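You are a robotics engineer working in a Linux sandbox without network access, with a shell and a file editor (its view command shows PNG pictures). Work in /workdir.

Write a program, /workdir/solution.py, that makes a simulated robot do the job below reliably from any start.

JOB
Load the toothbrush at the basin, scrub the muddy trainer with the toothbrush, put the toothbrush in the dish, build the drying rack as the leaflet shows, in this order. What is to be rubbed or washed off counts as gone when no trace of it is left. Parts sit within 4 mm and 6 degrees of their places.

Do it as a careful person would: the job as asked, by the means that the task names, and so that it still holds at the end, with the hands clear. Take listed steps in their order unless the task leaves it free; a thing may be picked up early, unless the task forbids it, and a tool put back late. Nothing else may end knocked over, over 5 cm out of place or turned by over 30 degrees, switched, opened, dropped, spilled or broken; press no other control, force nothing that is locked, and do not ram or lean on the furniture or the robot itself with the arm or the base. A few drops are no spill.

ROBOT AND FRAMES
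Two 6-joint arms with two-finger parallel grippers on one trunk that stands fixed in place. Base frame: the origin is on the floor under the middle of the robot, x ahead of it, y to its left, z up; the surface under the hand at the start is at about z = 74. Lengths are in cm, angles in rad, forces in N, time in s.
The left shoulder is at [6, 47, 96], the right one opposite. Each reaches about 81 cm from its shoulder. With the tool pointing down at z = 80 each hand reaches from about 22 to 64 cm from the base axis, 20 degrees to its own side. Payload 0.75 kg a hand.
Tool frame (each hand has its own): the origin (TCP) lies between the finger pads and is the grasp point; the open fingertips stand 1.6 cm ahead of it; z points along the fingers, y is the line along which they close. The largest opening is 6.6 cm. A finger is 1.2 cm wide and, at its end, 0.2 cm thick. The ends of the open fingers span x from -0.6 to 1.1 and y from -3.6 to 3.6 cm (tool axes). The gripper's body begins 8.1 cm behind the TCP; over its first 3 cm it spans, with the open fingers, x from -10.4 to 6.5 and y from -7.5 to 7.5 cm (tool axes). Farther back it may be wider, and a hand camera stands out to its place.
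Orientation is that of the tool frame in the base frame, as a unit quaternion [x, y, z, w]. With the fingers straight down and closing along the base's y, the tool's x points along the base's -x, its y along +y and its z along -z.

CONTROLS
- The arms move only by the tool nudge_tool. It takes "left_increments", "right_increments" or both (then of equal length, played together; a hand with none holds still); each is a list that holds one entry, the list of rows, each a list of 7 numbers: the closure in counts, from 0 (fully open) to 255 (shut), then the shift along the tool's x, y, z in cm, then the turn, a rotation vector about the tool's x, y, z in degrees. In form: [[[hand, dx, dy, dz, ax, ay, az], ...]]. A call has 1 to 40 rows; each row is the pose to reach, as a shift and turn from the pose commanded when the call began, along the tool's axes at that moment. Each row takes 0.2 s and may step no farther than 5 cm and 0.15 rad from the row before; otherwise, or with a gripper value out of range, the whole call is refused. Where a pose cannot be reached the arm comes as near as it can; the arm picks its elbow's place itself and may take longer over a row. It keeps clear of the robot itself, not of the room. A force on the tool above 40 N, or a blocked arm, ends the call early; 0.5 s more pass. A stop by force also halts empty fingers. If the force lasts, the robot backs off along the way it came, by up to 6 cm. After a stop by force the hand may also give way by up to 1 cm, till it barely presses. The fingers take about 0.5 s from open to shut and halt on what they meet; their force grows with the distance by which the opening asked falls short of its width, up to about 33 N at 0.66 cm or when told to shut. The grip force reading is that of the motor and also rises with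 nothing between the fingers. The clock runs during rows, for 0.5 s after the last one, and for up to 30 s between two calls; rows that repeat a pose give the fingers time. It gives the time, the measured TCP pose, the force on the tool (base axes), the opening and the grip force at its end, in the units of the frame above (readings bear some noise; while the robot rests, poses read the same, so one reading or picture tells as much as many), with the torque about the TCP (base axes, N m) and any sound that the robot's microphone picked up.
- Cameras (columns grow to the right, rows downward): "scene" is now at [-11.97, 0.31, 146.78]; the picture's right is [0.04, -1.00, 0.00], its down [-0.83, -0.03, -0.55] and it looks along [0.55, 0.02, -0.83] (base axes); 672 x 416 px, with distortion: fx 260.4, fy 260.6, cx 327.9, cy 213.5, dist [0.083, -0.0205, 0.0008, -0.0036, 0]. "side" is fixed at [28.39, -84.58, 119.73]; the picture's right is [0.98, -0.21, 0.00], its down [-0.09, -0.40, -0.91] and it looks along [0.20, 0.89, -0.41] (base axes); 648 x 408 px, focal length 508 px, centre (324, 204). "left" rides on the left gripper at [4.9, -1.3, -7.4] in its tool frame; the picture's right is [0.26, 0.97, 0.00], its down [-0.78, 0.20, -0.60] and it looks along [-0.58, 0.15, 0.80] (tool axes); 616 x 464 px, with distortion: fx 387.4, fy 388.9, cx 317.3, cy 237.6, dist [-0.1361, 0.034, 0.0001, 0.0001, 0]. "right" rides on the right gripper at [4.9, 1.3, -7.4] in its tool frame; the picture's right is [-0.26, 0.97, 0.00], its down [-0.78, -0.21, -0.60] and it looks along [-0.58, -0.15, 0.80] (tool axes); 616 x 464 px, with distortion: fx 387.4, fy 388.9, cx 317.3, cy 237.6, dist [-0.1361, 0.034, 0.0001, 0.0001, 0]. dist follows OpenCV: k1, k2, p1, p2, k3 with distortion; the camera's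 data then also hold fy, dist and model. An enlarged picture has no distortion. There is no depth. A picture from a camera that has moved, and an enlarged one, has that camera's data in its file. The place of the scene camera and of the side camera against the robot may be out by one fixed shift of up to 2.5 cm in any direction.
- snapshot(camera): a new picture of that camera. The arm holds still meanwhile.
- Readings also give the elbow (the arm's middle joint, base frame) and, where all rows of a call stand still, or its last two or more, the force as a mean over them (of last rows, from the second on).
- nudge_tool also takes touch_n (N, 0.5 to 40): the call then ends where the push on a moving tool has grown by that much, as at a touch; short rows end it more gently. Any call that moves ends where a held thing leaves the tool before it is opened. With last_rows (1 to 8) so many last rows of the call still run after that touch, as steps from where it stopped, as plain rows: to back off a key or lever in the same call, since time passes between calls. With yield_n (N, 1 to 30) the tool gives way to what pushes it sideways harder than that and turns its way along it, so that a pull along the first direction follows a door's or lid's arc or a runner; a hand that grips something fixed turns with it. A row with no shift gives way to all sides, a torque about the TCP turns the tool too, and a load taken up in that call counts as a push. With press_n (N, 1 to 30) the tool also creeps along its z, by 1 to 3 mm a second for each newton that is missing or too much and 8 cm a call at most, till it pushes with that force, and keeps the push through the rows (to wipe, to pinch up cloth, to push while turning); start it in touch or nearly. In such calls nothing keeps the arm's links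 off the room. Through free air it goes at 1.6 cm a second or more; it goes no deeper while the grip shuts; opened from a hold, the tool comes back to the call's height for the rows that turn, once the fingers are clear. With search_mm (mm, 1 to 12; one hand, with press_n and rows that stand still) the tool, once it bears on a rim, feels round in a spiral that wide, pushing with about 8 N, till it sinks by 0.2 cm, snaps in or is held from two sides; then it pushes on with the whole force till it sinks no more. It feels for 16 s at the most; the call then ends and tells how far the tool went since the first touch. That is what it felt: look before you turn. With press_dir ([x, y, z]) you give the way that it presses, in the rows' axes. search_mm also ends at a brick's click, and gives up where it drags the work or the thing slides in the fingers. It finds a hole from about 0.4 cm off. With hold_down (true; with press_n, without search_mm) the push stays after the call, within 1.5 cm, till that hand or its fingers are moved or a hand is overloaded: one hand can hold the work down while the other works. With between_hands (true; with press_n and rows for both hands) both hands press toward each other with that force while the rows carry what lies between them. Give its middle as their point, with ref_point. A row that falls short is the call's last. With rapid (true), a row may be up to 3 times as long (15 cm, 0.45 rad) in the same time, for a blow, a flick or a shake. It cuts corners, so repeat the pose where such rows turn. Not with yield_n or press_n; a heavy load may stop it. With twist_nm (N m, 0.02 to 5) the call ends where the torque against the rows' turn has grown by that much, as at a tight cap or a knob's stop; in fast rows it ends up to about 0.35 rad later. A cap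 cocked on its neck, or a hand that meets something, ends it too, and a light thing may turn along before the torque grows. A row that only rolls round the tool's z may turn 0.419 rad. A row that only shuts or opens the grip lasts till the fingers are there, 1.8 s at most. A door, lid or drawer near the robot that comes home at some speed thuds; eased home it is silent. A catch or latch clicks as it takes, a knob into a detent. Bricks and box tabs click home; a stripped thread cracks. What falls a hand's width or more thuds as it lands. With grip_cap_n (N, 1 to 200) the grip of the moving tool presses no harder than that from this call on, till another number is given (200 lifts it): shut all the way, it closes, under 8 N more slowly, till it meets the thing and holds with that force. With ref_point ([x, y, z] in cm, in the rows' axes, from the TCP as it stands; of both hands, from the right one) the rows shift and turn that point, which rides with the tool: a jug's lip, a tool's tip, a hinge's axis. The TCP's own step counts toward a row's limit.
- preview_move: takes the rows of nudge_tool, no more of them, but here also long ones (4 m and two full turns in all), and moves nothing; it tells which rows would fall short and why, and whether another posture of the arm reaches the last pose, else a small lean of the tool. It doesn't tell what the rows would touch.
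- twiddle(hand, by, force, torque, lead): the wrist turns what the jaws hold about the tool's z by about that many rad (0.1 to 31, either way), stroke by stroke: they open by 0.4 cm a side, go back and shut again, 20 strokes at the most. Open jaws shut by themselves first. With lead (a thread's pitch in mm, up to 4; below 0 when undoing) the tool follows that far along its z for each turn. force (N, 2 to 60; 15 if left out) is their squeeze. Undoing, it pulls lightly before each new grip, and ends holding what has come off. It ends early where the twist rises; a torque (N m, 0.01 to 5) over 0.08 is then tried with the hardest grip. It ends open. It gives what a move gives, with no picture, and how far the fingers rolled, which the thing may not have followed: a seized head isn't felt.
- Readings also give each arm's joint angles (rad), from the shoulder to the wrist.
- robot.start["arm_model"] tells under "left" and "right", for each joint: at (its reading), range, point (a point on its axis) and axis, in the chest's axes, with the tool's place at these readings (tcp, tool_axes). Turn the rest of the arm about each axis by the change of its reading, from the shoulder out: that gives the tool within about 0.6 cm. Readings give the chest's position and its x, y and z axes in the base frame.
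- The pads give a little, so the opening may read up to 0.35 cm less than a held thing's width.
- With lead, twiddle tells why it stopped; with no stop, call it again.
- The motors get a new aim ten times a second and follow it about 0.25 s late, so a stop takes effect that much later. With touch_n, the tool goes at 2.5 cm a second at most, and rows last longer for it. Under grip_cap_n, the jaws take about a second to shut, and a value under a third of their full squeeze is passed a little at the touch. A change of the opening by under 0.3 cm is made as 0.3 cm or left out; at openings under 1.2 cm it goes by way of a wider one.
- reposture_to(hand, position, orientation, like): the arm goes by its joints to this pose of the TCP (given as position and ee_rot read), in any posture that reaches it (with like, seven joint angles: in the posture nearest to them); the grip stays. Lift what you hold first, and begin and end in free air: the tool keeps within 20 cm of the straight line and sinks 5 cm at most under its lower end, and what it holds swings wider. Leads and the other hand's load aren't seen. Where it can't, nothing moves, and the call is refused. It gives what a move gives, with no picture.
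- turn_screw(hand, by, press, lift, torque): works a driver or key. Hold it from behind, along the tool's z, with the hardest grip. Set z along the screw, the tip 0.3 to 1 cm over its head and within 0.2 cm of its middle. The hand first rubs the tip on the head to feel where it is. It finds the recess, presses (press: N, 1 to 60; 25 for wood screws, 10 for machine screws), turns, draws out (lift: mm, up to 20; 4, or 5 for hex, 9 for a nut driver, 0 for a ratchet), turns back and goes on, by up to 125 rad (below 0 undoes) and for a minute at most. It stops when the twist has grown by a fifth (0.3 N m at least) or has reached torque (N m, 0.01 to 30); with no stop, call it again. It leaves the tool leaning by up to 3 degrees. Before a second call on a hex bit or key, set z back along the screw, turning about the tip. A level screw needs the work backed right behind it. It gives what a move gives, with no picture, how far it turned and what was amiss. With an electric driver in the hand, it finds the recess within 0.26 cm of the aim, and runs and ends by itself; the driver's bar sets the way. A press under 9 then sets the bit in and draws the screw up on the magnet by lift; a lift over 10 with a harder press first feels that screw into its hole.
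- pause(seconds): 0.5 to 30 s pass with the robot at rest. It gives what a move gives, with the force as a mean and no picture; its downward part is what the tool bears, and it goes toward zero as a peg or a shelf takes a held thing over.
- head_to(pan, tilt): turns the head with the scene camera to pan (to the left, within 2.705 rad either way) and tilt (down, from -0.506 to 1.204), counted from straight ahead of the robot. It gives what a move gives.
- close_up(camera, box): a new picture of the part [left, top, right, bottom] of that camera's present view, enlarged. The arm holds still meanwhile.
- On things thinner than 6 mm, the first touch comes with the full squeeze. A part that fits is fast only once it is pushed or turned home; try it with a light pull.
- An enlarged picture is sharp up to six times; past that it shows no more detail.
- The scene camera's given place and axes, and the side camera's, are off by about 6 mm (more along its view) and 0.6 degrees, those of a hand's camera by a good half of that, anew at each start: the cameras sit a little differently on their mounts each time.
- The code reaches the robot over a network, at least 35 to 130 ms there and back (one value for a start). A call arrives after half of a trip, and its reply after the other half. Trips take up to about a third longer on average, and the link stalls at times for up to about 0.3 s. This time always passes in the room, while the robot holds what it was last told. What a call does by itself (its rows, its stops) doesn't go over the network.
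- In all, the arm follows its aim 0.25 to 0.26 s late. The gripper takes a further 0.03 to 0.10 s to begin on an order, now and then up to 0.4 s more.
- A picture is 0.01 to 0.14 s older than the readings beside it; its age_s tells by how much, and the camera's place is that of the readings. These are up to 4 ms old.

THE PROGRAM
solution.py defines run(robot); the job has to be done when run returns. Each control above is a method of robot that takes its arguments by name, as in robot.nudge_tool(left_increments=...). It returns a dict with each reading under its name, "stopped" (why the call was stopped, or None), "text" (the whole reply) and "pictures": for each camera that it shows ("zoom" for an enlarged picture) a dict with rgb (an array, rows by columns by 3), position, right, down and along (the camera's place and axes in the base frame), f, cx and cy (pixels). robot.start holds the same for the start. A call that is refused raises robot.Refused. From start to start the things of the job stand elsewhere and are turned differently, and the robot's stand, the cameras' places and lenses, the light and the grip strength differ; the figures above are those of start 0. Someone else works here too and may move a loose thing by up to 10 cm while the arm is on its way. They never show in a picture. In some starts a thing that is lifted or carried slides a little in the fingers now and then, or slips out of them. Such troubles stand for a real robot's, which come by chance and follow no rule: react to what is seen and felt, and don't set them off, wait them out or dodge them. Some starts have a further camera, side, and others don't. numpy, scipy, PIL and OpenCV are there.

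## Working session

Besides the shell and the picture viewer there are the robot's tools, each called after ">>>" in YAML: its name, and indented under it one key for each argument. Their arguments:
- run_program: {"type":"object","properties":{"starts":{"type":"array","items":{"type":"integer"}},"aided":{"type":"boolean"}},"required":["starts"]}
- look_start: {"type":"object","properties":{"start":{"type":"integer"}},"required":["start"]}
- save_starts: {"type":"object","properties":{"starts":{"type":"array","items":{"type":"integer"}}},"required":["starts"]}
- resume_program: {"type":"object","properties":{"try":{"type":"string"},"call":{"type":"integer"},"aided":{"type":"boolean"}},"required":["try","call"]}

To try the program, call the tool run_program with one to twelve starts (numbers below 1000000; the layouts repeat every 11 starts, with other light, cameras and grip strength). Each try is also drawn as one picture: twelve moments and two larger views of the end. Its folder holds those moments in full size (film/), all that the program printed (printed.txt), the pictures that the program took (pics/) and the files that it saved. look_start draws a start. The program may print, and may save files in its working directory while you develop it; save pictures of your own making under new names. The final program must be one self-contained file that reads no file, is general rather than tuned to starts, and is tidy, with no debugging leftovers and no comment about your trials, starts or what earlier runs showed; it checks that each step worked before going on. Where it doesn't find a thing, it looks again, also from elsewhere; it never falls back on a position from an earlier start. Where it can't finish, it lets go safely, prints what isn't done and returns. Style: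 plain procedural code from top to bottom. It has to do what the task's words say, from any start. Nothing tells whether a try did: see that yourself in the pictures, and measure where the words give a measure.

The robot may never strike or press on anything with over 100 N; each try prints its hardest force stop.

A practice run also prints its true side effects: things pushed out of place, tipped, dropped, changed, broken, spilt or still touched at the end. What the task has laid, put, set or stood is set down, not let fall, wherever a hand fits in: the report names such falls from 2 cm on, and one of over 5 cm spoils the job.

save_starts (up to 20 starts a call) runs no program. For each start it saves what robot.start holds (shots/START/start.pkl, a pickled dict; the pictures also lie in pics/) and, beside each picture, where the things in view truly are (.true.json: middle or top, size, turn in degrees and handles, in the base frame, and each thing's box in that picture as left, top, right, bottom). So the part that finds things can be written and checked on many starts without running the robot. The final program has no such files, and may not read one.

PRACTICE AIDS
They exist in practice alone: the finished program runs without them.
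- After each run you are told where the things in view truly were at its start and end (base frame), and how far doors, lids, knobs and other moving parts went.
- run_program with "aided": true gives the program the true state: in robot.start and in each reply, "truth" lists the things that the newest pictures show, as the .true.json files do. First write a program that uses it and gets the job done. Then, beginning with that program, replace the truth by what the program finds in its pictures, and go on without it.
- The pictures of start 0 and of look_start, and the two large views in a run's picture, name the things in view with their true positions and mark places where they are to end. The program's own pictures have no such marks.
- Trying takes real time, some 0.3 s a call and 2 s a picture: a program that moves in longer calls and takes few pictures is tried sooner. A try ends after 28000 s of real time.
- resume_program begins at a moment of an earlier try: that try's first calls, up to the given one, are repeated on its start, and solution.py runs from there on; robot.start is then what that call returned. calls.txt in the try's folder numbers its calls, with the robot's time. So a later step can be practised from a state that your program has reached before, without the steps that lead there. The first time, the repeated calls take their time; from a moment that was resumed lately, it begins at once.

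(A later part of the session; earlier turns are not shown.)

```bash
cd /workdir/dev; cat p5_find.py p6_plan.py p7_ready.py
```

```text
# ---------------------------------------------------------------- finding the things

# Colours against the table's white: the logarithms of red over green, of blue over green and of green.
COLOURS = ((TEAL, (-.65, .01, -.42)), (TEAL, (-.9, .02, -.8)), (TEAL, (-.4, .01, -.3)), (WOOD, (.17, -.33, -.45)),
           (CLOTH, (-.3, .33, -1)), (CLOTH, (-.15, .15, -1.15)), (RED, (.55, -.12, -.88)), (RED, (.3, -.05, -.7)),
           (YELLOW, (.16, -1.1, -.26)), (GREEN, (-.66, -.39, -.6)), (GREEN, (-.35, -.25, -.45)),
           (SOLE, (-.12, .01, -1.1)), (GREY, (-.07, .06, -.5)), (GREY, (-.08, .08, -.8)), (PLAIN, (0, 0, 0)),
           (PLAIN, (0, -.04, -.35)), (PLAIN, (0, -.1, -.7)), (PLAIN, (0, 0, -1.2)), (PLAIN, (0, 0, -1.9)),
           (PLAIN, (-.2, -.15, -.35)))


def new_things():
    """Each thing's kind, shape and the pose in which it lies about, over its own spot of the table."""
    flat = np.eye(4)
    lying = pose([0, 0, 0.6], rx(np.pi / 2)) @ pose([0, 0, -8.25])
    table = (('tray', 'tray', tray_shape(), flat), ('basin', 'basin', basin_shape(), flat),
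             ('dish', 'dish', dish_shape(), flat), ('toothbrush', 'brush', brush_shape(), pose([0, 0, 2.03])),
             ('left trainer', 'trainer', trainer_shape(1), flat), ('right trainer', 'trainer', trainer_shape(-1), flat),
             ('frame1', 'frame', frame_shape(), lying), ('frame2', 'frame', frame_shape(), lying),
             ('rail1', 'rail', rail_shape(), pose([0, 0, 0.9])), ('rail2', 'rail', rail_shape(), pose([0, 0, 0.9])),
             ('left insole', 'insole', insole_shape(1), pose([0, 0, 1.6])),
             ('right insole', 'insole', insole_shape(-1), pose([0, 0, 1.6])))
    return {name: dict(name=name, kind=kind, shape=shape, lying=rest, side=-1 if 'right' in name else 1, T=None,
                       flat=True, lost=False, moves=0)
            for name, kind, shape, rest in table}


def plan_view(views, scale=4.0):
    """The pictures of one camera as if it looked straight down, so that a thing looks alike wherever it lies."""
    place = eye(views[0])[:3, 3]
    plan = dict(body=dict(T=pose(place, np.array([[0, -1.0, 0], [-1, 0, 0], [0, 0, -1]]))), mount=np.eye(4),
                f=np.full(2, scale * (place[2] - TABLE)), centre=scale * np.array([85 - place[1], 98 - place[0]]))
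    size = (int(82 * scale), int(165 * scale))
    ground = on_level(plan, np.mgrid[:size[0], :size[1]][::-1].transpose(1, 2, 0), TABLE).reshape(*size, 3)
    plan['image'], plan['valid'] = np.ones((*size, 3), np.float32), np.zeros(size, bool)
    for view in views:
        pixels = np.float32(project(view, ground))
        valid = sample(view['valid'], pixels, False)
        plan['image'][valid] = cv2.remap(view['image'], pixels[..., 0], pixels[..., 1], cv2.INTER_LINEAR)[valid]
        plan['valid'] |= valid
    plan['valid'] &= ground[..., 0] > DECK_X + (DECK_X - place[0]) * (DECK_Z - TABLE) / (place[2] - DECK_Z) + 1
    plan['image'] /= np.median(plan['image'][plan['valid'] & (np.abs(ground[..., 1]) < 55)
                                             & (plan['image'].min(-1) > 0.8)], axis=0)
    white = plan['valid'] & (plan['image'].min(-1) > 0.72) & (np.ptp(plan['image'], axis=-1) < 0.07)
    white = ndimage.binary_opening(white & (ground[..., 0] < 70), iterations=3)
    top = np.nonzero(white.sum(0) > 20 * scale)[0]
    plan['valid'][:, :max(top.min(initial=size[1]) - 4, 0)] = False
    plan['valid'][:, top.max(initial=0) + 4:] = False
    return plan


def likeness(view):
    """For each tint, how like it each pixel is, from -1 to 1; 0 where the picture tells nothing."""
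    logs = np.log(np.maximum(view['image'], 0) + 0.02)
    colours = np.stack([logs[..., 0] - logs[..., 1], logs[..., 2] - logs[..., 1], logs[..., 1] * 0.3], -1)
    far = np.stack([np.linalg.norm(colours - np.float32(colour) * (1, 1, 0.3), axis=-1) for _, colour in COLOURS])
    tints = np.array([tint for tint, _ in COLOURS])
    return {tint: np.float32(np.clip((far[tints != tint].min(0) - far[tints == tint].min(0)) / 0.05, -1, 1)
                             * view['valid']) for tint in set(tints) - {PLAIN}}


def match(plan, maps, thing, T, reach):
    """How well the thing, turned as at T, fits the plan at best within so many cm of T, and its pose there."""
    scale = plan['f'][0] / (eye(plan)[2, 3] - TABLE)
    corners = project(plan, apply(T, np.concatenate([piece[2] for piece in thing['shape']])))
    low, high = np.int32(corners.min(0) - 1.5 * scale), np.int32(corners.max(0) + 1.5 * scale)
    window = dict(plan, centre=plan['centre'] - low, valid=np.ones((high - low)[::-1], bool))
    labels, total = paint(window, [dict(thing, T=T)])[0], 0
    labels[labels == LIT] = GREY
    slack = int(reach * scale)
    for tint in set(np.unique(labels)) & set(maps):
        inside = np.uint8(labels == tint)
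        around = cv2.dilate(inside, np.ones((int(scale) * 2 + 1,) * 2, np.uint8)) * (labels < 0)
        template = np.float32(inside - 0.4 * around * inside.sum() / max(around.sum(), 1))
        area = cv2.warpAffine(maps[tint], np.float32([[1, 0, slack - low[0]], [0, 1, slack - low[1]]]),
                              tuple((high - low + 2 * slack).tolist()), flags=cv2.INTER_NEAREST)
        total = total + cv2.matchTemplate(area, template, cv2.TM_CCORR)
    row, column = np.unravel_index(total.argmax(), total.shape)
    shift = np.array([slack - row, slack - column, 0]) / scale * (eye(plan)[2, 3] - T[2, 3]) / (eye(plan)[2, 3] - TABLE)
    return total.max() / np.isin(labels, list(maps)).sum() / 1.4, moved(T, shift)


def spot(plan, maps, thing, near=(50, 0), reach=70):
    """Searches the plan for the thing lying about. Gives how well it fits, up to 1, and its pose."""
    rough = dict(plan, f=plan['f'] / 2, centre=(plan['centre'] - 0.5) / 2)
    small = {tint: cv2.resize(plane, None, fx=0.5, fy=0.5, interpolation=cv2.INTER_AREA) for tint, plane in maps.items()}
    period = dict(basin=1, tray=90, dish=180, rail=180).get(thing['kind'], 360)
    found = [match(rough, small, thing, pose([*near, TABLE], rz(yaw * DEG)) @ thing['lying'], reach)
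             for yaw in np.arange(0, period, 6) - period // 2]
    found = [match(plan, maps, thing, T, 5) for _, T in sorted(found, key=lambda pair: -pair[0])[:6]]
    T = max(found, key=lambda pair: pair[0])[1]
    return max((match(plan, maps, thing, moved(T, [0, 0, 0, 0, 0, yaw * DEG]), 1.5) for yaw in range(-5, 6)),
               key=lambda pair: pair[0])


def strike_out(plan, maps, things):
    """Takes what these things cover out of the maps."""
    covered = cv2.dilate(np.uint8(paint(plan, things)[0] >= 0), np.ones((3, 3), np.uint8)) > 0
    for plane in maps.values():
        plane[covered] = np.minimum(plane[covered], -0.3)


def roughly(view, things, body, cover):
    """Brings a body, known to that covariance, to where the things' colours fall on those of the picture."""
    labels, pieces = paint(view, things)
    random, maps = np.random.default_rng(0), likeness(view)
    places, tints = [], []
    for number, tint, pixels, corners in pieces:
        if tint in maps and (body is view['body'] or body is things[number]):
            count = int(np.sqrt(min(cv2.contourArea(np.float32(pixels)), 40000)) / 3) + 1
            inner = apply(eye(view), random.dirichlet(np.full(len(corners), 1.2 / len(corners)), count) @ corners)
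            inner = inner[sample(labels, project(view, inner), -1) == number * len(TINTS) + tint]
            places += list(inner)
            tints += [tint] * len(inner)
    if len(places) < 20:
        return
    chosen = random.permutation(len(places))[:600]
    places, tints = np.array(places)[chosen], np.array(tints)[chosen]
    centre, mean, spread, camera = body['T'][:3, 3], np.zeros(6), cover, inverse(eye(view))
    for blur in (10, 8, 6, 5, 4, 3, 2, 2):
        steps = random.multivariate_normal(mean, spread, 700)
        turns = Rotation.from_rotvec(steps[:, 3:]).as_matrix()
        if body is view['body']:
            trial = (places - centre - steps[:, None, :3]) @ turns + centre
        else:
            trial = (places - centre) @ turns.transpose(0, 2, 1) + centre + steps[:, None, :3]
        local = apply(camera, trial)
        pixels = local[..., :2] / np.maximum(local[..., 2:], 1) * view['f'] + view['centre']
        score = sum(sample(cv2.GaussianBlur(maps[tint], (0, 0), blur), pixels[:, tints == tint], -0.2).sum(1)
                    for tint in set(tints)) / len(places)
        score -= 0.002 * np.einsum('ni,ij,nj->n', steps, np.linalg.inv(cover), steps)
        best = steps[np.argsort(-score)[:40]]
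        mean, spread = best.mean(0), 1.3 * np.cov(best.T) + 0.001 * cover
    body['T'] = moved(body['T'], mean)


# ---------------------------------------------------------------- looking

ON_TABLE = np.array([1, 1, 0, 0, 0, 4 * DEG])
SCENE_SPREAD = np.r_[[1.5] * 3, [0.7 * DEG] * 3]


def known(world):
    return [thing for thing in world['things'].values() if thing['T'] is not None]


def corners_of(thing, T=None):
    return apply(thing['T'] if T is None else T, np.concatenate([piece[2] for piece in thing['shape']]))


def arm_shape(arm):
    """The whole arm as pieces in the base frame."""
    T, places = tool(arm), apply(footing(arm), chain(arm['hand'], arm['q'] + arm['errors'][:6])[1])
    ball = np.r_[box(*[(-2.8, 2.8)] * 3), 4.3 * np.eye(3), -4.3 * np.eye(3)]
    links = [np.r_[a + ball * size, b + ball] for a, b, size in ((places[1] - (0, 0, 8), places[1], 2),
                                                                 (places[1], places[2], 1.2), (*places[2:4], 1.5))]
    return [(3, HIDING, points) for points in links + [
        apply(T, piece[2]) for piece in hand_shape() + finger_shape(arm['width'], HIDING)]]


def screen(view, shapes, margin):
    """Marks what these shapes hide, and so many pixels around it, as unseen."""
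    hidden = np.uint8(paint(view, shapes)[0] >= 0)
    view['valid'] = view['valid'] & (cv2.dilate(hidden, np.ones((2 * margin + 1,) * 2, np.uint8)) == 0)
    return view


def scene_view(world, points=None):
    """The scene camera's picture; of the given points, an enlarged one."""
    scene, robot = world['scene'], world['robot']
    if points is None:
        picture = robot.snapshot(camera='scene')['pictures']['scene']
    else:
        lens = scene['lens']
        K = np.array([[lens['f'], 0, lens['cx']], [0, lens.get('fy', lens['f']), lens['cy']], [0, 0, 1]])
        pixels = cv2.projectPoints(apply(inverse(scene['T']), points), np.zeros(3), np.zeros(3), K,
                                   np.array(lens.get('dist', np.zeros(5)), float))[0][:, 0]
        size = np.array(lens['rgb'].shape[1::-1], float)
        half = size * np.clip(((np.ptp(pixels, axis=0) + 10) / size).max(), 1 / 6, 1) / 2
        middle = np.clip((pixels.min(0) + pixels.max(0)) / 2, half, size - half)
        picture = robot.close_up(camera='scene', box=np.r_[middle - half, middle + half].tolist())['pictures']['zoom']
    view = make_view(picture, scene, np.eye(4))
    deck = dict(T=np.eye(4), shape=[(3, HIDING, box((0, DECK_X + 0.4), (-70, 70), [DECK_Z]))])
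    arms = [dict(T=np.eye(4), shape=arm_shape(arm)) for arm in world['arms'].values()]
    return screen(view, arms + [deck], int(view['f'][0] / 200))


def hand_view(world, arm, picture=None, q=None):
    picture = picture or world['robot'].snapshot(camera=arm['hand'])['pictures'][arm['hand']]
    q = arm['q'] if q is None else q
    view = make_view(picture, dict(T=tool(arm, q), q=q), arm['mount'])
    others = [dict(T=np.eye(4), shape=arm_shape(other)) for other in world['arms'].values() if other is not arm]
    return screen(view, others + [dict(T=view['body']['T'], shape=finger_shape(arm['width'], HIDING))], 5)


def spans_for(view, spread):
    """Search widths in pixels, from one that covers this spread of a hand's pose down to the finest."""
    widest = np.clip(3 * view['f'][0] * (spread[:3].max() / 20 + spread[3:].max()), 6, 24)
    return [span for span in (24, 16, 10, 6, 4, 3) if span <= widest * 1.3]


def localise(world, arm, view):
    """Finds the hand's true pose from the things in its picture and learns from it. Tells whether they fitted."""
    body, things = view['body'], known(world)
    body['T'] = tool(arm, body['q'])
    A = error_terms(arm, body['q'])
    cover = A @ arm['cover'] @ A.T + np.diag(np.r_[[0.15] * 3, [0.3 * DEG] * 3] ** 2)
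    spread = np.sqrt(np.diag(cover))
    if spread[:3].max() > 0.6:
        roughly(view, things, body, cover)
    steady = [thing for thing in things if thing is not arm['held']]
    spans = spans_for(view, spread)
    fit([view], things, [(body, spread)], spans[:-2], only=[thing for thing in steady if thing['kind'] != 'tray'])
    result = fit([view], things, [(body, np.r_[[1] * 3, [2 * DEG] * 3])], (6, 4, 3), only=steady)
    seen = result['seen'] * [thing is not arm['held'] for thing in things]
    note('localise', arm['hand'], gap(tool(arm, body['q']), body['T']) * [1, 1, 1, 57, 57, 57], seen.sum(), seen @ result['share'] / (seen.sum() + 1))
    if seen.sum() < 500 or seen @ result['share'] < 0.7 * seen.sum():
        body['T'] = tool(arm, body['q'])
        return False
    arm['looks'].append(dict(q=body['q'], T=body['T'], cover=result['cover']))
    calibrate(arm)
    return True


def line_up(world, view):
    """Shifts the scene camera, and all that it has found, so that the deck's dark edge is seen where it is."""
    xs = DECK_X + np.arange(-5, 5, 0.1)
    pixels = project(view, box(xs, range(-40, 41, 2), [DECK_Z])).reshape(len(xs), -1, 2)
    light = ndimage.gaussian_filter1d(np.median(sample(view['image'].mean(-1), pixels), axis=1), 2)
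    for body in [world['scene']] + known(world):
        body['T'] = moved(body['T'], [DECK_X - xs[np.diff(light).argmax()], 0, 0])


def survey(world):
    """Finds all the things, and the scene camera's true pose by their sizes. Gives the names of those not found."""
    things, scene = world['things'], world['scene']
    line_up(world, scene_view(world))
    whole = world['view'] = scene_view(world)
    plan = plan_view([whole])
    maps = likeness(plan)
    for thing in things.values():
        score, thing['T'] = spot(plan, maps, thing)
        strike_out(plan, maps, [thing])
        if score < 0.2:
            thing['T'] = None
    found = known(world)
    views = [scene_view(world, corners_of(thing)) for thing in found]
    fit(views, found, [(thing, ON_TABLE) for thing in found if thing['kind'] != 'tray'], (20, 14, 8))
    for kind in ('trainer', 'insole'):
        pair = [thing for thing in found if thing['kind'] == kind]
        own = [view for view, thing in zip(views, found) if thing['kind'] == kind]
        poses = max((refitted(own, pair, order) for order in ([T['T'] for T in pair], [T['T'] for T in pair[::-1]])),
                    key=lambda trial: trial[0])[1]
        for thing, T in zip(pair, poses):
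            thing['T'] = T
    free = [(thing, ON_TABLE) for thing in found if thing['kind'] != 'tray'] + [(scene, SCENE_SPREAD)]
    fit(views, found, free, (12, 8, 5), only=[thing for thing, _ in free])
    if things['tray']['T'] is not None:
        seat_tray(views[:1], things['tray'])
    result = fit(views, found, [(thing, ON_TABLE) for thing in found] + [(scene, SCENE_SPREAD)], (5, 4, 3, 3))
    note('survey', result['share'])
    line_up(world, whole)
    for thing, share in zip(found, result['share']):
        if share < 0.55:
            thing['T'] = None
    return [name for name, thing in things.items() if thing['T'] is None]


def refitted(views, things, poses):
    """How well the things fit from these poses on, and where they end."""
    trial = [dict(thing, T=T) for thing, T in zip(things, poses)]
    if not trial:
        return 0, []
    result = fit(views, trial, [(thing, ON_TABLE) for thing in trial], (12, 8, 5, 3, 2))
    note('refit', result['share'])
    return result['share'].mean(), [thing['T'] for thing in trial]


def seat_tray(views, tray):
    """The tray's ribs repeat and its outline is square, so it is fitted from several poses."""
    starts = [tray['T'] @ pose([x, 0, 0], rz(yaw)) for yaw in (0, np.pi / 2) for x in (0, -0.8, 0.8)]
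    T = max((refitted(views, [tray], [T]) for T in starts), key=lambda trial: trial[0])[1][0]
    tray['T'] = T if T[0, 0] > 0 else T @ pose(R=rz(np.pi))


# ---------------------------------------------------------------- keeping clear

CELL, GRID_LOW, GRID_SIZE = 0.25, np.array([-20.0, -100.0]), (520, 800)


def cells(points):
    return (np.asarray(points)[..., :2] - GRID_LOW) / CELL


def skin(shape, spacing):
    """Points spread along the edges and over the faces of a shape's pieces."""
    points = []
    for _, _, corners in shape:
        for a, b, c in corners[ConvexHull(corners, qhull_options='QJ').simplices]:
            count = int(max(length(b - a), length(c - a), length(c - b)) / spacing * 1.5) + 1
            i, j = np.nonzero(np.add.outer(*[np.arange(count + 1)] * 2) <= count)
            points.append(a + np.outer(i, b - a) / count + np.outer(j, c - a) / count)
    points = np.concatenate(points)
    return points[np.unique(np.rint(points / spacing), axis=0, return_index=True)[1]]


BODY_SKIN = skin(hand_shape(), 1.5)
FINGER_SKIN = skin(finger_shape(0, HIDING)[2:], 0.45)


def solid(thing):
    """The thing as pieces with flat tops, in its own frame; the dish and the basin are hollow."""
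    if thing['kind'] == 'dish':
        return [box((-11, 11), (-4, 4), [0.4])] + [piece for k in (-1, 1) for piece in (
            box((-11.2, 11.2), (k * 3.6, k * 4), [1.6]), box((k * 10.8, k * 11.2), (-4, 4), [1.6]))]
    if thing['kind'] == 'basin':
        return [np.c_[np.r_[ring(inner, 24)[[k - 1, k]], ring(7.6, 24)[[k - 1, k]]], np.full(4, z)]
                for inner, z in ((0, 0.5), (4.4, 1.5), (5.6, 3.4), (6.5, 6.1)) for k in range(24)]
    return [piece[2] for piece in thing['shape']]


def heights(world, without=(), margin=0.25):
    """A map of how high things stand, each widened by the margin."""
    pieces = [box((-20, DECK_X), (-70, 70), [DECK_Z])]
    pieces += [np.c_[ring(11) + shoulder(hand)[:2], np.full(16, 103)] for hand in SIDE] + world['fixtures']
    for thing in known(world):
        if not any(thing is other for other in without):
            pieces += [apply(thing['T'], points) for points in solid(thing)]
    top = np.full(GRID_SIZE, TABLE, np.float32)
    for piece in sorted(pieces, key=lambda points: points[:, 2].max()):
        hull = cv2.convexHull(np.int32(np.rint(cells(piece)[:, ::-1] * 8)))
        cv2.fillConvexPoly(top, hull, float(piece[:, 2].max()), shift=3)
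    size = 2 * int(margin / CELL) + 1
    return cv2.dilate(top, cv2.getStructuringElement(cv2.MORPH_ELLIPSE, (size, size)))


def add_rest(world, thing):
    """A toothbrush or insole that lies raised lies on its rest, which has to be kept clear of."""
    if thing['kind'] == 'brush' and thing['T'][2, 3] > TABLE + 1.6:
        T, shape = thing['T'] @ pose([-1.92, 0, -2.03]), brush_rest_shape()
    elif thing['kind'] == 'insole' and thing['T'][2, 3] > TABLE + 1:
        T, shape = thing['T'] @ pose([1.7, -5.7 * thing['side'], -1.6]), insole_rest_shape()
    else:
        return
    world['fixtures'] += [apply(T, piece[2]) for piece in shape]


def above(top, points):
    """How far the lowest of the points is over the map."""
    return float((points[..., 2] - sample(top, cells(points)[..., ::-1], TABLE)).min())


def finger_points(opening):
    one = FINGER_SKIN + (0, opening / 2, 0)
    return np.r_[one, one * (1, -1, 1)]


def arm_points(arm, q):
    """The gripper's body and the underside of the forearm, in the base frame."""
    T, places, _ = chain(arm['hand'], q + arm['errors'][:6])
    fore = np.linspace(places[2], places[3], 12)[:, None] + box((-2.5, 2.5), (-2.5, 2.5), [-3.8])
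    return apply(footing(arm), np.r_[apply(T, BODY_SKIN), fore.reshape(-1, 3)])


def load_points(arm):
    """The fingers and what they hold, in the tool's frame."""
    points = finger_points(arm['opening'] if arm['held'] is None else arm['width'])[::3]
    if arm['held']:
        points = np.r_[points, apply(inverse(arm['grasp']), arm['held']['skin'])]
    return points


def within_reach(arm, T, spare=0.5):
    """T, drawn toward the shoulder as far as the arm needs."""
    own = inverse(footing(arm)) @ T
    way = own[:3, 3] - own[:3, 2] * WRIST_TO_TCP - shoulder(arm['hand'])
    return moved(T, -way / length(way) * max(0, length(way) - MOST_STRETCH + spare))


def route(world, arm, goal):
    """A way by the joints to the goal, as low as keeps clear of everything; None where there is none."""
    top, load, start = heights(world, [arm['held']], 1.5), load_points(arm), tool(arm)
    other = next(other for other in world['arms'].values() if other is not arm)
    other = cKDTree(np.r_[arm_points(other, other['q']), apply(tool(other), load_points(other))])
    best, best_room = None, 0.2
    for level in (0, *range(78, 122, 3)):
        ends = [within_reach(arm, raised(T, max(level - T[2, 3], 0))) for T in (start, goal)]
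        a, b = (np.clip(joints_to(arm, T), LOWEST, HIGHEST) for T in ends)
        across = np.linspace(a, b, int(max(np.abs(b - a).max() / 0.06, length(gap(*ends)[:3]) / 1.5)) + 2)
        room = np.inf
        for q in across:
            points = np.r_[arm_points(arm, q), apply(tool(arm, q), load)]
            room = min(room, above(top, points), other.query(points[::4], distance_upper_bound=9)[0].min() - 3)
            if room < best_room:
                break
        else:
            rise = line(arm, ends[0]) if level > start[2, 3] else []
            best_room, best = room, (rise, list(across), line(arm, goal, ends[1]))
            if room > 2:
                break
    return best and [np.clip(q, LOWEST, HIGHEST) for part in best for q in part]


def travel(world, arm, goal, pace=3.0):
    path = route(world, arm, goal)
    if path is None:
        raise Mishap('no clear way for the %s arm' % arm['hand'])
    follow(world, arm, path, pace)


def glide(world, arm, goal, pace=1.5, learn=True):
    """A short, straight move."""
    if length(gap(tool(arm), goal)[3:]) > 25 * DEG:
        raise Mishap('the %s hand is turned too far from its aim' % arm['hand'])
    follow(world, arm, line(arm, within_reach(arm, goal, 0.1)), pace, learn)


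def settle(world, arm, goal, within):
    """Corrects what friction has left, till the tool is within so many cm of the goal."""
    for _ in range(8):
        miss = gap(tool(arm), within_reach(arm, goal, 0.1))
        if max(length(miss[:3]), length(miss[3:]) * 10) < within:
            return
        glide(world, arm, goal, 1.0)


# ---------------------------------------------------------------- getting ready

def parking(arm):
    return pose([27, -62 * SIDE[arm['hand']], 108], aim(0))


def prepare(thing):
    """Gives the thing its grasps, and its forms as found, in the hand and as laid down."""
    spacing = 1.0 if thing['kind'] in ('trainer', 'insole', 'tray', 'basin') else 0.5
    thing['skin'] = skin(thing['shape'], spacing)
    thing['grasps'] = grasps_of(thing)
    for form, slopes in (('hanging', (0.24, 0.055)), ('resting', (0, 0.055))):
        shape = insole_shape(thing['side'], *slopes) if thing['kind'] == 'insole' else thing['shape']
        thing[form] = dict(shape=shape, skin=skin(shape, spacing))


def new_world(robot):
    picture = robot.start['pictures']['scene']
    world = dict(robot=robot, things=new_things(), fixtures=[], wet=False,
                 scene=dict(T=camera_pose(picture), lens=picture),
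                 arms={hand: new_arm(hand, robot.start) for hand in SIDE})
    for thing in world['things'].values():
        prepare(thing)
    take_readings(world, robot.start)
    return world


def lookouts(world, arm):
    """Poses high over the things, unlike each other, from which the hand's camera sees many of them."""
    random, top = np.random.default_rng(0), heights(world, margin=5)
    marks = np.concatenate([apply(thing['T'], thing['skin'][np.linspace(0, len(thing['skin']) - 1, 12).astype(int)])
                            for thing in known(world)])
    found = []
    while len(found) < 300:
        place = random.uniform([26, -55, 90], [58, 55, 102])
        T = pose(place, aim(*random.uniform([-70, -25, -25], [70, 25, 25]) + [35 * SIDE[arm['hand']], 0, 0]))
        if ease(arm, T) > 0.6 and above(top, apply(T, np.r_[BODY_SKIN, FINGER_SKIN])) > 7:
            local = apply(inverse(T @ arm['mount']), marks)
            x, y = (local[:, :2] / np.maximum(local[:, 2:], 1e-3)).T
            found.append((((np.abs(x) < 0.7) & (y > -0.55) & (y < 0.1) & (local[:, 2] < 45)).sum(), T))
    found = [T for _, T in sorted(found, key=lambda pair: -pair[0])[:150]]
    chosen = found[:1]
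    while len(chosen) < 6:
        chosen.append(max(found, key=lambda T: min(
            length((joints_to(arm, T) - joints_to(arm, other)) * (2, 2, 1.5, 1, 1, 0.4)) for other in chosen)))
    return chosen


def learn_arm(world, arm):
    """Looks at the things from several poses, to learn where the hand's camera and the tool truly are."""
    pictures = []
    for T in lookouts(world, arm):
        swing_to(world, arm, joints_to(arm, T))
        pictures.append((world['robot'].snapshot(camera=arm['hand'])['pictures'][arm['hand']], arm['q']))
    swing_to(world, arm, joints_to(arm, parking(arm)))
    arm['parked'] = True
    mount = dict(T=arm['mount'])
    fingers = dict(T=np.eye(4), shape=[piece for piece in finger_shape(arm['width'], BLACK)])
    result = fit([make_view(picture, mount, np.eye(4)) for picture, _ in pictures], [fingers],
                 [(mount, np.r_[[0.3] * 3, [0.25 * DEG] * 3])], (30, 20, 12, 6, 3, 3))
    note('mount', gap(arm['mount'], mount['T']), result['share'])
    arm['mount'] = mount['T']
    views = [hand_view(world, arm, picture, q) for picture, q in pictures]
    for _ in range(2):
        views = [view for view in views if not localise(world, arm, view)]
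    note('errors', arm['errors'] * np.r_[[57] * 6, 1, 1, 1, 57, 57])
    if len(arm['looks']) < 3:
        raise Mishap("the %s hand's camera doesn't see the things" % arm['hand'])


def get_ready(world):
    for arm in world['arms'].values():
        swing_to(world, arm, joints_to(arm, parking(arm)))
    missing = survey(world)
    if missing:
        print('Not found: ' + ', '.join(missing))
        return False
    for thing in world['things'].values():
        add_rest(world, thing)
    for arm in world['arms'].values():
        learn_arm(world, arm)
    return True
```

```bash
cd /workdir/dev; cat p8_grasp.py p9_carry.py
```

```text
# ---------------------------------------------------------------- choosing grasps

def pointing_at(place, R, opening, depth):
    """The tool turned as R, pointing at the place, with its open fingers reaching so deep below it."""
    lowest = (finger_points(opening) @ R[2]).min()
    return pose(np.array(place) - R[:, 2] * (lowest + depth) / R[2, 2], R)


def grasps_of(thing):
    """Ways to take the thing: the tool's pose in its frame, the opening, the width held and what speaks against it."""
    kind, found = thing['kind'], []

    def add(place, R, opening, depth, width, cost, final=True):
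        G = inverse(thing['lying']) @ pointing_at(apply(thing['lying'], place), R, opening, depth)
        found.append(dict(G=G, opening=opening, width=width, cost=cost, final=final, drift=np.zeros(6)))

    for yaw in (0, 180):
        for pitch in range(-55, 56, 5):
            slant = (pitch / 50) ** 2
            if kind == 'brush':
                add((7.3, 0, 0.48), aim(yaw, pitch), 3.0, 0.5, 1.2, 0.5 * slant + 0.2)
                for x in (-5.5, -3.5, -1.5):
                    add((x, 0, 0.35), aim(yaw, pitch), 3.0, 1.0 if abs(pitch) < 30 else 0.7, 1.1, 0.3 * slant - 0.03 * x)
            elif kind == 'rail' and abs(pitch) <= 45:
                for y, lean in box((-7, -3.5, 0, 3.5, 7), (-15, 0, 15), [0])[:, :2]:
                    add((0, y, 0), aim(yaw + 90, pitch, lean), 2.8, 0.75, 1.2,
                        0.4 * slant + (y / 8) ** 2 + abs(lean) / 40)
            elif kind == 'insole' and abs(pitch) <= 45:
                add((-2.5, thing['side'] * 0.15, 0.2), aim(yaw, pitch), OPEN, 1.3, 5.9, 0.6 * slant)
            elif kind == 'trainer' and abs(pitch) <= 40:
                for wall, lean, flare, cost in ((thing['side'], 19, 2.6, 0), (-thing['side'], 14, 1, 0.3)):
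                    R = rz(wall * flare * DEG) @ rx(wall * lean * DEG) @ aim(yaw, pitch)
                    add((-5.2, wall * 2.5, 7.0), R, 2.5, 1.3, 0.35, 0.6 * slant + cost)
            elif kind == 'frame':
                for x in (-3, 0, 3):
                    add((x, 0, 12.2), aim(yaw, pitch), 3.2, 0.45, 1.4, 0.8 * slant + abs(x) / 5)
                    add((x, 0, 5.2), aim(yaw, pitch), 3.2, 0.45, 1.4, 0.4 * slant + abs(x) / 10, False)
                for x, lean in box((-6, 6), (-15, 0, 15), [0])[:, :2]:
                    add((x, 0, 8.7), aim(yaw + 90, pitch, lean), 3.2, 0.45, 1.4, 0.4 * slant + 0.5 + abs(lean) / 20, False)
    tree = cKDTree(thing['skin'])
    return [grasp for grasp in found if tree.query(apply(grasp['G'], BODY_SKIN))[0].min() > 1.2]


def backed(T, distance):
    """T drawn up between the open fingers' planes; drawn straight back where the fingers lie over each other."""
    way = np.array([0, 0, 1]) - T[:3, 1] * T[2, 1] if abs(T[2, 1]) < 0.7 else -T[:3, 2]
    return moved(T, way / length(way) * distance)


def comfort(arm, T, opening, top):
    """How well the arm gets down to T with this opening, by reach and room: under 0 not at all, 1 at best."""
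    reach = min(ease(arm, T), ease(arm, backed(T, 3)) + 0.15)
    if reach <= 0:
        return -1.0
    if above(top, apply(T, finger_points(opening))) < 0.05:
        return -1.0
    return min(reach / 0.6, (above(top, arm_points(arm, joints_to(arm, T))) - 0.3) / 1.5, 1.0)


def worth(comforts, grasp):
    return -np.inf if min(comforts) <= 0 else -sum((1 - value) ** 2 for value in comforts) - grasp['cost']


def holds(world, thing, T, top, among=None):
    """The arms and grasps that can take or leave the thing at T, with their comfort."""
    among = among or [(arm, grasp) for arm in world['arms'].values() for grasp in thing['grasps']]
    rated = [(arm, grasp, comfort(arm, T @ grasp['G'], grasp['opening'], top)) for arm, grasp, *_ in among]
    return sorted([hold for hold in rated if hold[2] > 0], key=lambda hold: -worth(hold[2:], hold[1]))


def best_between(world, thing, options, T, top):
    """Of the holds at one end of a move, the best that also serves at its other end T: worth, arm, grasp."""
    rated = [(worth([value, comfort(arm, T @ grasp['G'], grasp['opening'], top)], grasp), arm, grasp)
             for arm, grasp, value in options]
    return max(rated, key=lambda option: option[0], default=(-np.inf, None, None))


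def stopovers(world, thing, goal):
    """Free places where the thing can be left on its way, to be taken anew: on the rack, else on the table."""
    things, kind, found = world['things'], thing['kind'], []
    if kind in ('trainer', 'insole'):
        tray = things['tray']['T']
        top = heights(world, [other for other in things.values() if other is thing or other['kind'] != kind], 1.0)
        found += [(tray @ pose([0, y, goal[2, 3] - TABLE]), top)
                  for y in ((-5.6, 5.6) if kind == 'trainer' else np.arange(-6.0, 6.1, 1.5))]
    if kind != 'insole':
        lying = pose([0, 0, 0.6], thing['T'][:3, :3]) if kind == 'brush' else thing['lying']
        top = heights(world, [thing], 2.0)
        found += [(pose([x, y, TABLE], rz(yaw * DEG)) @ lying, top) for x in range(30, 60, 4) for y in range(-48, 49, 4)
                  for yaw in ((-20, 0, 20) if kind == 'trainer' else range(0, 360, 30))]
    return [T for T, top in found if above(top, apply(T, thing['skin'])) > -0.3]


def next_move(world, thing, goals):
    """The arm and the grasp with which to take the thing, and the pose to bring it to: a goal or a stopover."""
    top = heights(world, [thing])
    here = holds(world, thing, thing['T'], top)
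    final = [hold for hold in here if hold[1]['final']]
    best = max([(*best_between(world, thing, final, goal, top), goal) for goal in goals], key=lambda move: move[0])
    if best[0] < -0.9:
        among = [(arm, grasp) for arm in world['arms'].values() for grasp in thing['grasps'] if grasp['final']]
        there = [hold for goal in goals for hold in some_of(holds(world, thing, goal, top, among), 6)]
        for T in stopovers(world, thing, goals[0]):
            second = best_between(world, thing, there, T, top)[0] - 0.6 - length(gap(thing['T'], T)[:3]) / 200
            if second > best[0]:
                first, arm, grasp = best_between(world, thing, some_of(here, 12), T, top)
                best = max(best, (0.5 * first + second, arm, grasp, T), key=lambda move: move[0])
    note('move', thing['name'], best[0])
    if best[0] == -np.inf:
        raise Mishap("no arm can bring the %s to its place" % thing['name'])
    return best[1:]


def some_of(options, count):
    """For each arm, so many of the holds, spread over the better ones."""
    chosen = []
    for hand in SIDE:
        own = [hold for hold in options if hold[0]['hand'] == hand][:4 * count]
        chosen += own[::len(own) // count + 1]
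    return chosen


# ---------------------------------------------------------------- keeping track of the things

LOOSE = np.r_[[0.4] * 3, [3 * DEG] * 3]


def spread_of(thing):
    """How a thing may differ from where it is thought to be: flat on its support, unless that is in doubt."""
    return ON_TABLE / 2 if thing['flat'] else LOOSE


def measure(world, thing, spread):
    """Fits the thing to an enlarged picture of the scene. Tells whether it is there."""
    things, before = [thing] + [other for other in known(world) if other is not thing], thing['T']
    view = scene_view(world, corners_of(thing))
    if thing['kind'] == 'tray':
        result = fit([view], things, [(thing, spread)], (6, 4, 3, 3))
    else:
        result = fit([view], things, [(thing, spread)], (20, 14, 8, 5, 3, 3))
    note('measure', thing['name'], gap(before, thing['T']) * U, result['share'][0], int(result['seen'][0]), versus(world, thing, [view], things))
    if result['share'][0] < 0.55:
        thing['T'] = before
    return result['share'][0] >= 0.55


def search(world, thing, view):
    """Searches the table for a thing that isn't where it was. Tells whether it has found it."""
    plan, before = plan_view([view]), thing['T']
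    maps = likeness(plan)
    strike_out(plan, maps, [other for other in known(world) if other is not thing])
    score, thing['T'] = spot(plan, maps, thing)
    note('search', thing['name'], score, gap(before, thing['T']) * U)
    if score > 0.2 and thing['kind'] == 'tray':
        seat_tray([scene_view(world, corners_of(thing))], thing)
    if score > 0.2 and measure(world, thing, ON_TABLE):
        thing['flat'] = True
        return True
    thing['T'] = before
    return False


def review(world):
    """With the arms parked, measures anew whatever looks other than before, and searches for what has gone."""
    view, things = scene_view(world), known(world)
    change = np.abs(cv2.GaussianBlur(view['image'] - world['view']['image'], (0, 0), 1)).max(-1) * view['valid']
    owners = paint(view, things)[0] // len(TINTS)
    world['view'] = view
    changed = [thing for number, thing in enumerate(things) if (change[owners == number] > 0.08).sum() > 8]
    changed += [thing for thing in things if thing['lost'] and not any(thing is other for other in changed)]
    for thing in changed:
        thing['lost'] = not measure(world, thing, ON_TABLE / 2)
    for thing in changed:
        thing['lost'] = thing['lost'] and not search(world, thing, view)


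def at_hand(world, name):
    thing = world['things'][name]
    if thing['lost']:
        raise Mishap('the %s is not found' % name)
    return thing


# ---------------------------------------------------------------- taking and leaving

# How far a thing may shift in the fingers (cm) and turn there (degrees), in its own axes.
IN_HAND = dict(brush=(.25, .1, .25, .5, 9, 2), rail=(.25, .25, .25, 7, .5, 7), frame=(.25, .25, .25, 7, 7, 7),
               insole=(.25, .2, .25, 4, 7, 3), trainer=(0, 0, 0, 0, 0, 0))
SQUEEZE = dict(insole=8)


def play(arm):
    """The covariance of the held thing's pose."""
    T, spread = arm['held']['T'], IN_HAND[arm['held']['kind']] * np.r_[[1] * 3, [DEG] * 3]
    A = np.kron(np.eye(2), T[:3, :3])
    A[:3, 3:] = np.cross(T[:3, :3].T, T[:3, 3] - tool(arm)[:3, 3]).T
    return A @ np.diag(spread ** 2) @ A.T


def look(world, arm, thing):
    """Fits the hand and the thing to the hand's picture and an enlarged one of the scene."""
    held = thing is arm['held']
    spread = play(arm) if held else spread_of(thing)
    views = [hand_view(world, arm), scene_view(world, corners_of(thing))]
    body, before = views[0]['body'], thing['T']
    things = [thing] + [other for other in known(world) if other is not thing and not other['lost']]
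    pinched = held and thing['kind'] == 'trainer'
    unsure = np.hypot(doubt(arm, arm['q']), np.r_[[0.1] * 3, [0.2 * DEG] * 3])
    result = fit(views, things, [(body, unsure), (thing, spread)], (20, 16, 12, 8, 5, 3, 3), things[pinched:])
    note('look', thing['name'], 'hand', gap(tool(arm), body['T']) * U, 'thing', gap(before, thing['T']) * U, result['share'][0], int(result['seen'][0]), versus(world, thing, views, things))
    if not pinched and (result['share'][0] < 0.55 or result['seen'][0] < 100):
        thing['T'], thing['lost'] = before, True
        raise Mishap("the %s isn't seen where it should be" % thing['name'])
    thing['lost'] = False
    arm['looks'].append(dict(q=arm['q'], T=body['T'], cover=result['cover'][:6, :6]))
    calibrate(arm)
    if pinched:
        thing['T'] = tool(arm) @ inverse(arm['grasp'])
    elif held:
        arm['grasp'] = inverse(thing['T']) @ tool(arm)


def pick(world, arm, thing, grasp):
    """Takes the thing and lifts it a little."""
    goal, arm['opening'] = thing['T'] @ grasp['G'], grasp['opening']
    hover = corners_of(thing)[:, 2].max() + 1.5 - apply(goal, finger_points(grasp['opening']))[:, 2].min()
    travel(world, arm, within_reach(arm, backed(goal, hover)))
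    look(world, arm, thing)
    goal = thing['T'] @ grasp['G']
    glide(world, arm, backed(goal, hover - 1))
    glide(world, arm, goal, 1.0)
    settle(world, arm, goal, 0.12)
    note('at grasp', gap(tool(arm), goal) * U)
    if length(gap(tool(arm), goal)[:3]) > 0.35:
        raise Mishap("the fingers don't get round the %s" % thing['name'])
    set_jaws(world, arm, 0, grip_cap_n=SQUEEZE.get(thing['kind'], 200))
    note('width', arm['width'], gap(tool(arm), goal) * U)
    if not 0.4 * grasp['width'] < arm['width'] < grasp['width'] + 0.5:
        set_jaws(world, arm, grasp['opening'])
        thing['lost'] = True
        raise Mishap('the fingers have missed the %s' % thing['name'])
    arm.update(held=thing, held_width=arm['width'], grasp=inverse(thing['T']) @ tool(arm), source=thing['T'],
               chosen=grasp)
    thing.update(thing['hanging'])
    glide(world, arm, raised(tool(arm), 3 if thing['kind'] == 'insole' else 2), 0.7, False)
    if thing['kind'] != 'trainer':
        look(world, arm, thing)


def let_go(world, arm, T):
    """Opens the fingers on the thing that rests at T, and draws them off it."""
    release(arm)['T'] = T
    set_jaws(world, arm, arm['chosen']['opening'])
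    glide(world, arm, backed(tool(arm), 6), 1.0, False)


def leaving(arm, goal):
    """The tool's pose for the held thing at the goal. Out of reach, the support turns it back to how it was taken."""
    T = goal @ arm['grasp']
    as_taken = pose(T[:3, 3], (goal @ arm['chosen']['G'])[:3, :3])
    return T if ease(arm, T) > min(0.25, ease(arm, as_taken) - 0.08) else as_taken


def put(world, arm, goal, blind=False):
    """Sets the held thing down at the goal."""
    thing = arm['held']
    low = (corners_of(thing, goal) - corners_of(thing, leaving(arm, goal) @ inverse(arm['grasp'])))[:, 2].max()
    travel(world, arm, within_reach(arm, raised(leaving(arm, goal), 3 + low)), 2.0)
    try:
        look(world, arm, thing)
    except Mishap:
        if not blind:
            raise
    T = leaving(arm, goal)
    glide(world, arm, raised(T, 1.0), 1.0)
    settle(world, arm, raised(T, 0.5), 0.08)
    glide(world, arm, raised(T, -0.15), 0.5, False)
    if tool(arm)[2, 3] > T[2, 3] + 0.3:
        glide(world, arm, raised(T, -0.15), 0.5, False)
    note('down', gap(thing['T'], goal) * U, low)
    let_go(world, arm, goal)


def fit_in(world, arm, goal, depth):
    """Lowers the held part into sockets or forks of that depth; where it catches, lifts it and aims anew."""
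    thing, tray = arm['held'], world['things']['tray']
    seat = inverse(tray['T']) @ goal
    travel(world, arm, within_reach(arm, raised(goal @ arm['grasp'], depth + 2.5)), 2.0)
    for x, y in ((0, 0), (0, 0), (0, 0.15), (0, -0.15), (0.15, 0), (-0.15, 0), (0, 0.3), (0, -0.3)):
        look(world, arm, thing)
        goal = tray['T'] @ pose([x, y, 0]) @ seat
        settle(world, arm, raised(goal @ arm['grasp'], depth + 0.4), 0.15)
        look(world, arm, thing)
        settle(world, arm, raised(goal @ arm['grasp'], depth + 0.35), 0.04)
        note('over', gap(goal, thing['T']) * U)
        glide(world, arm, raised(goal @ arm['grasp'], depth - 0.75), 0.4, False)
        look(world, arm, thing)
        sunk = (corners_of(thing) - corners_of(thing, goal))[:, 2]
        note('entered', gap(goal, thing['T']) * U, sunk.max())
        if sunk.max() < depth - 0.3:
            glide(world, arm, raised(tool(arm), -sunk.mean() - 0.2), 0.5, False)
            note('down', gap(goal, thing['T']) * U)
            let_go(world, arm, tray['T'] @ seat)
            return
        glide(world, arm, raised(tool(arm), 1.8), 0.5, False)
    raise Mishap("the %s doesn't go in" % thing['name'])


def set_down_here(world, arm):
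    thing = arm['held']
    if thing:
        drop = above(heights(world, [thing]), apply(tool(arm), load_points(arm)))
        glide(world, arm, raised(tool(arm), -drop), 0.5, False)
        let_go(world, arm, thing['T'])


def park(world, arm):
    if not arm['parked']:
        travel(world, arm, parking(arm), 4.0)
        swing_to(world, arm, joints_to(arm, parking(arm)))
        arm['parked'] = True


def withdraw(world):
    """Sets down what is held where it came from, and parks the arms."""
    for arm in world['arms'].values():
        if arm['held']:
            put(world, arm, arm['source'], True)
        park(world, arm)
```

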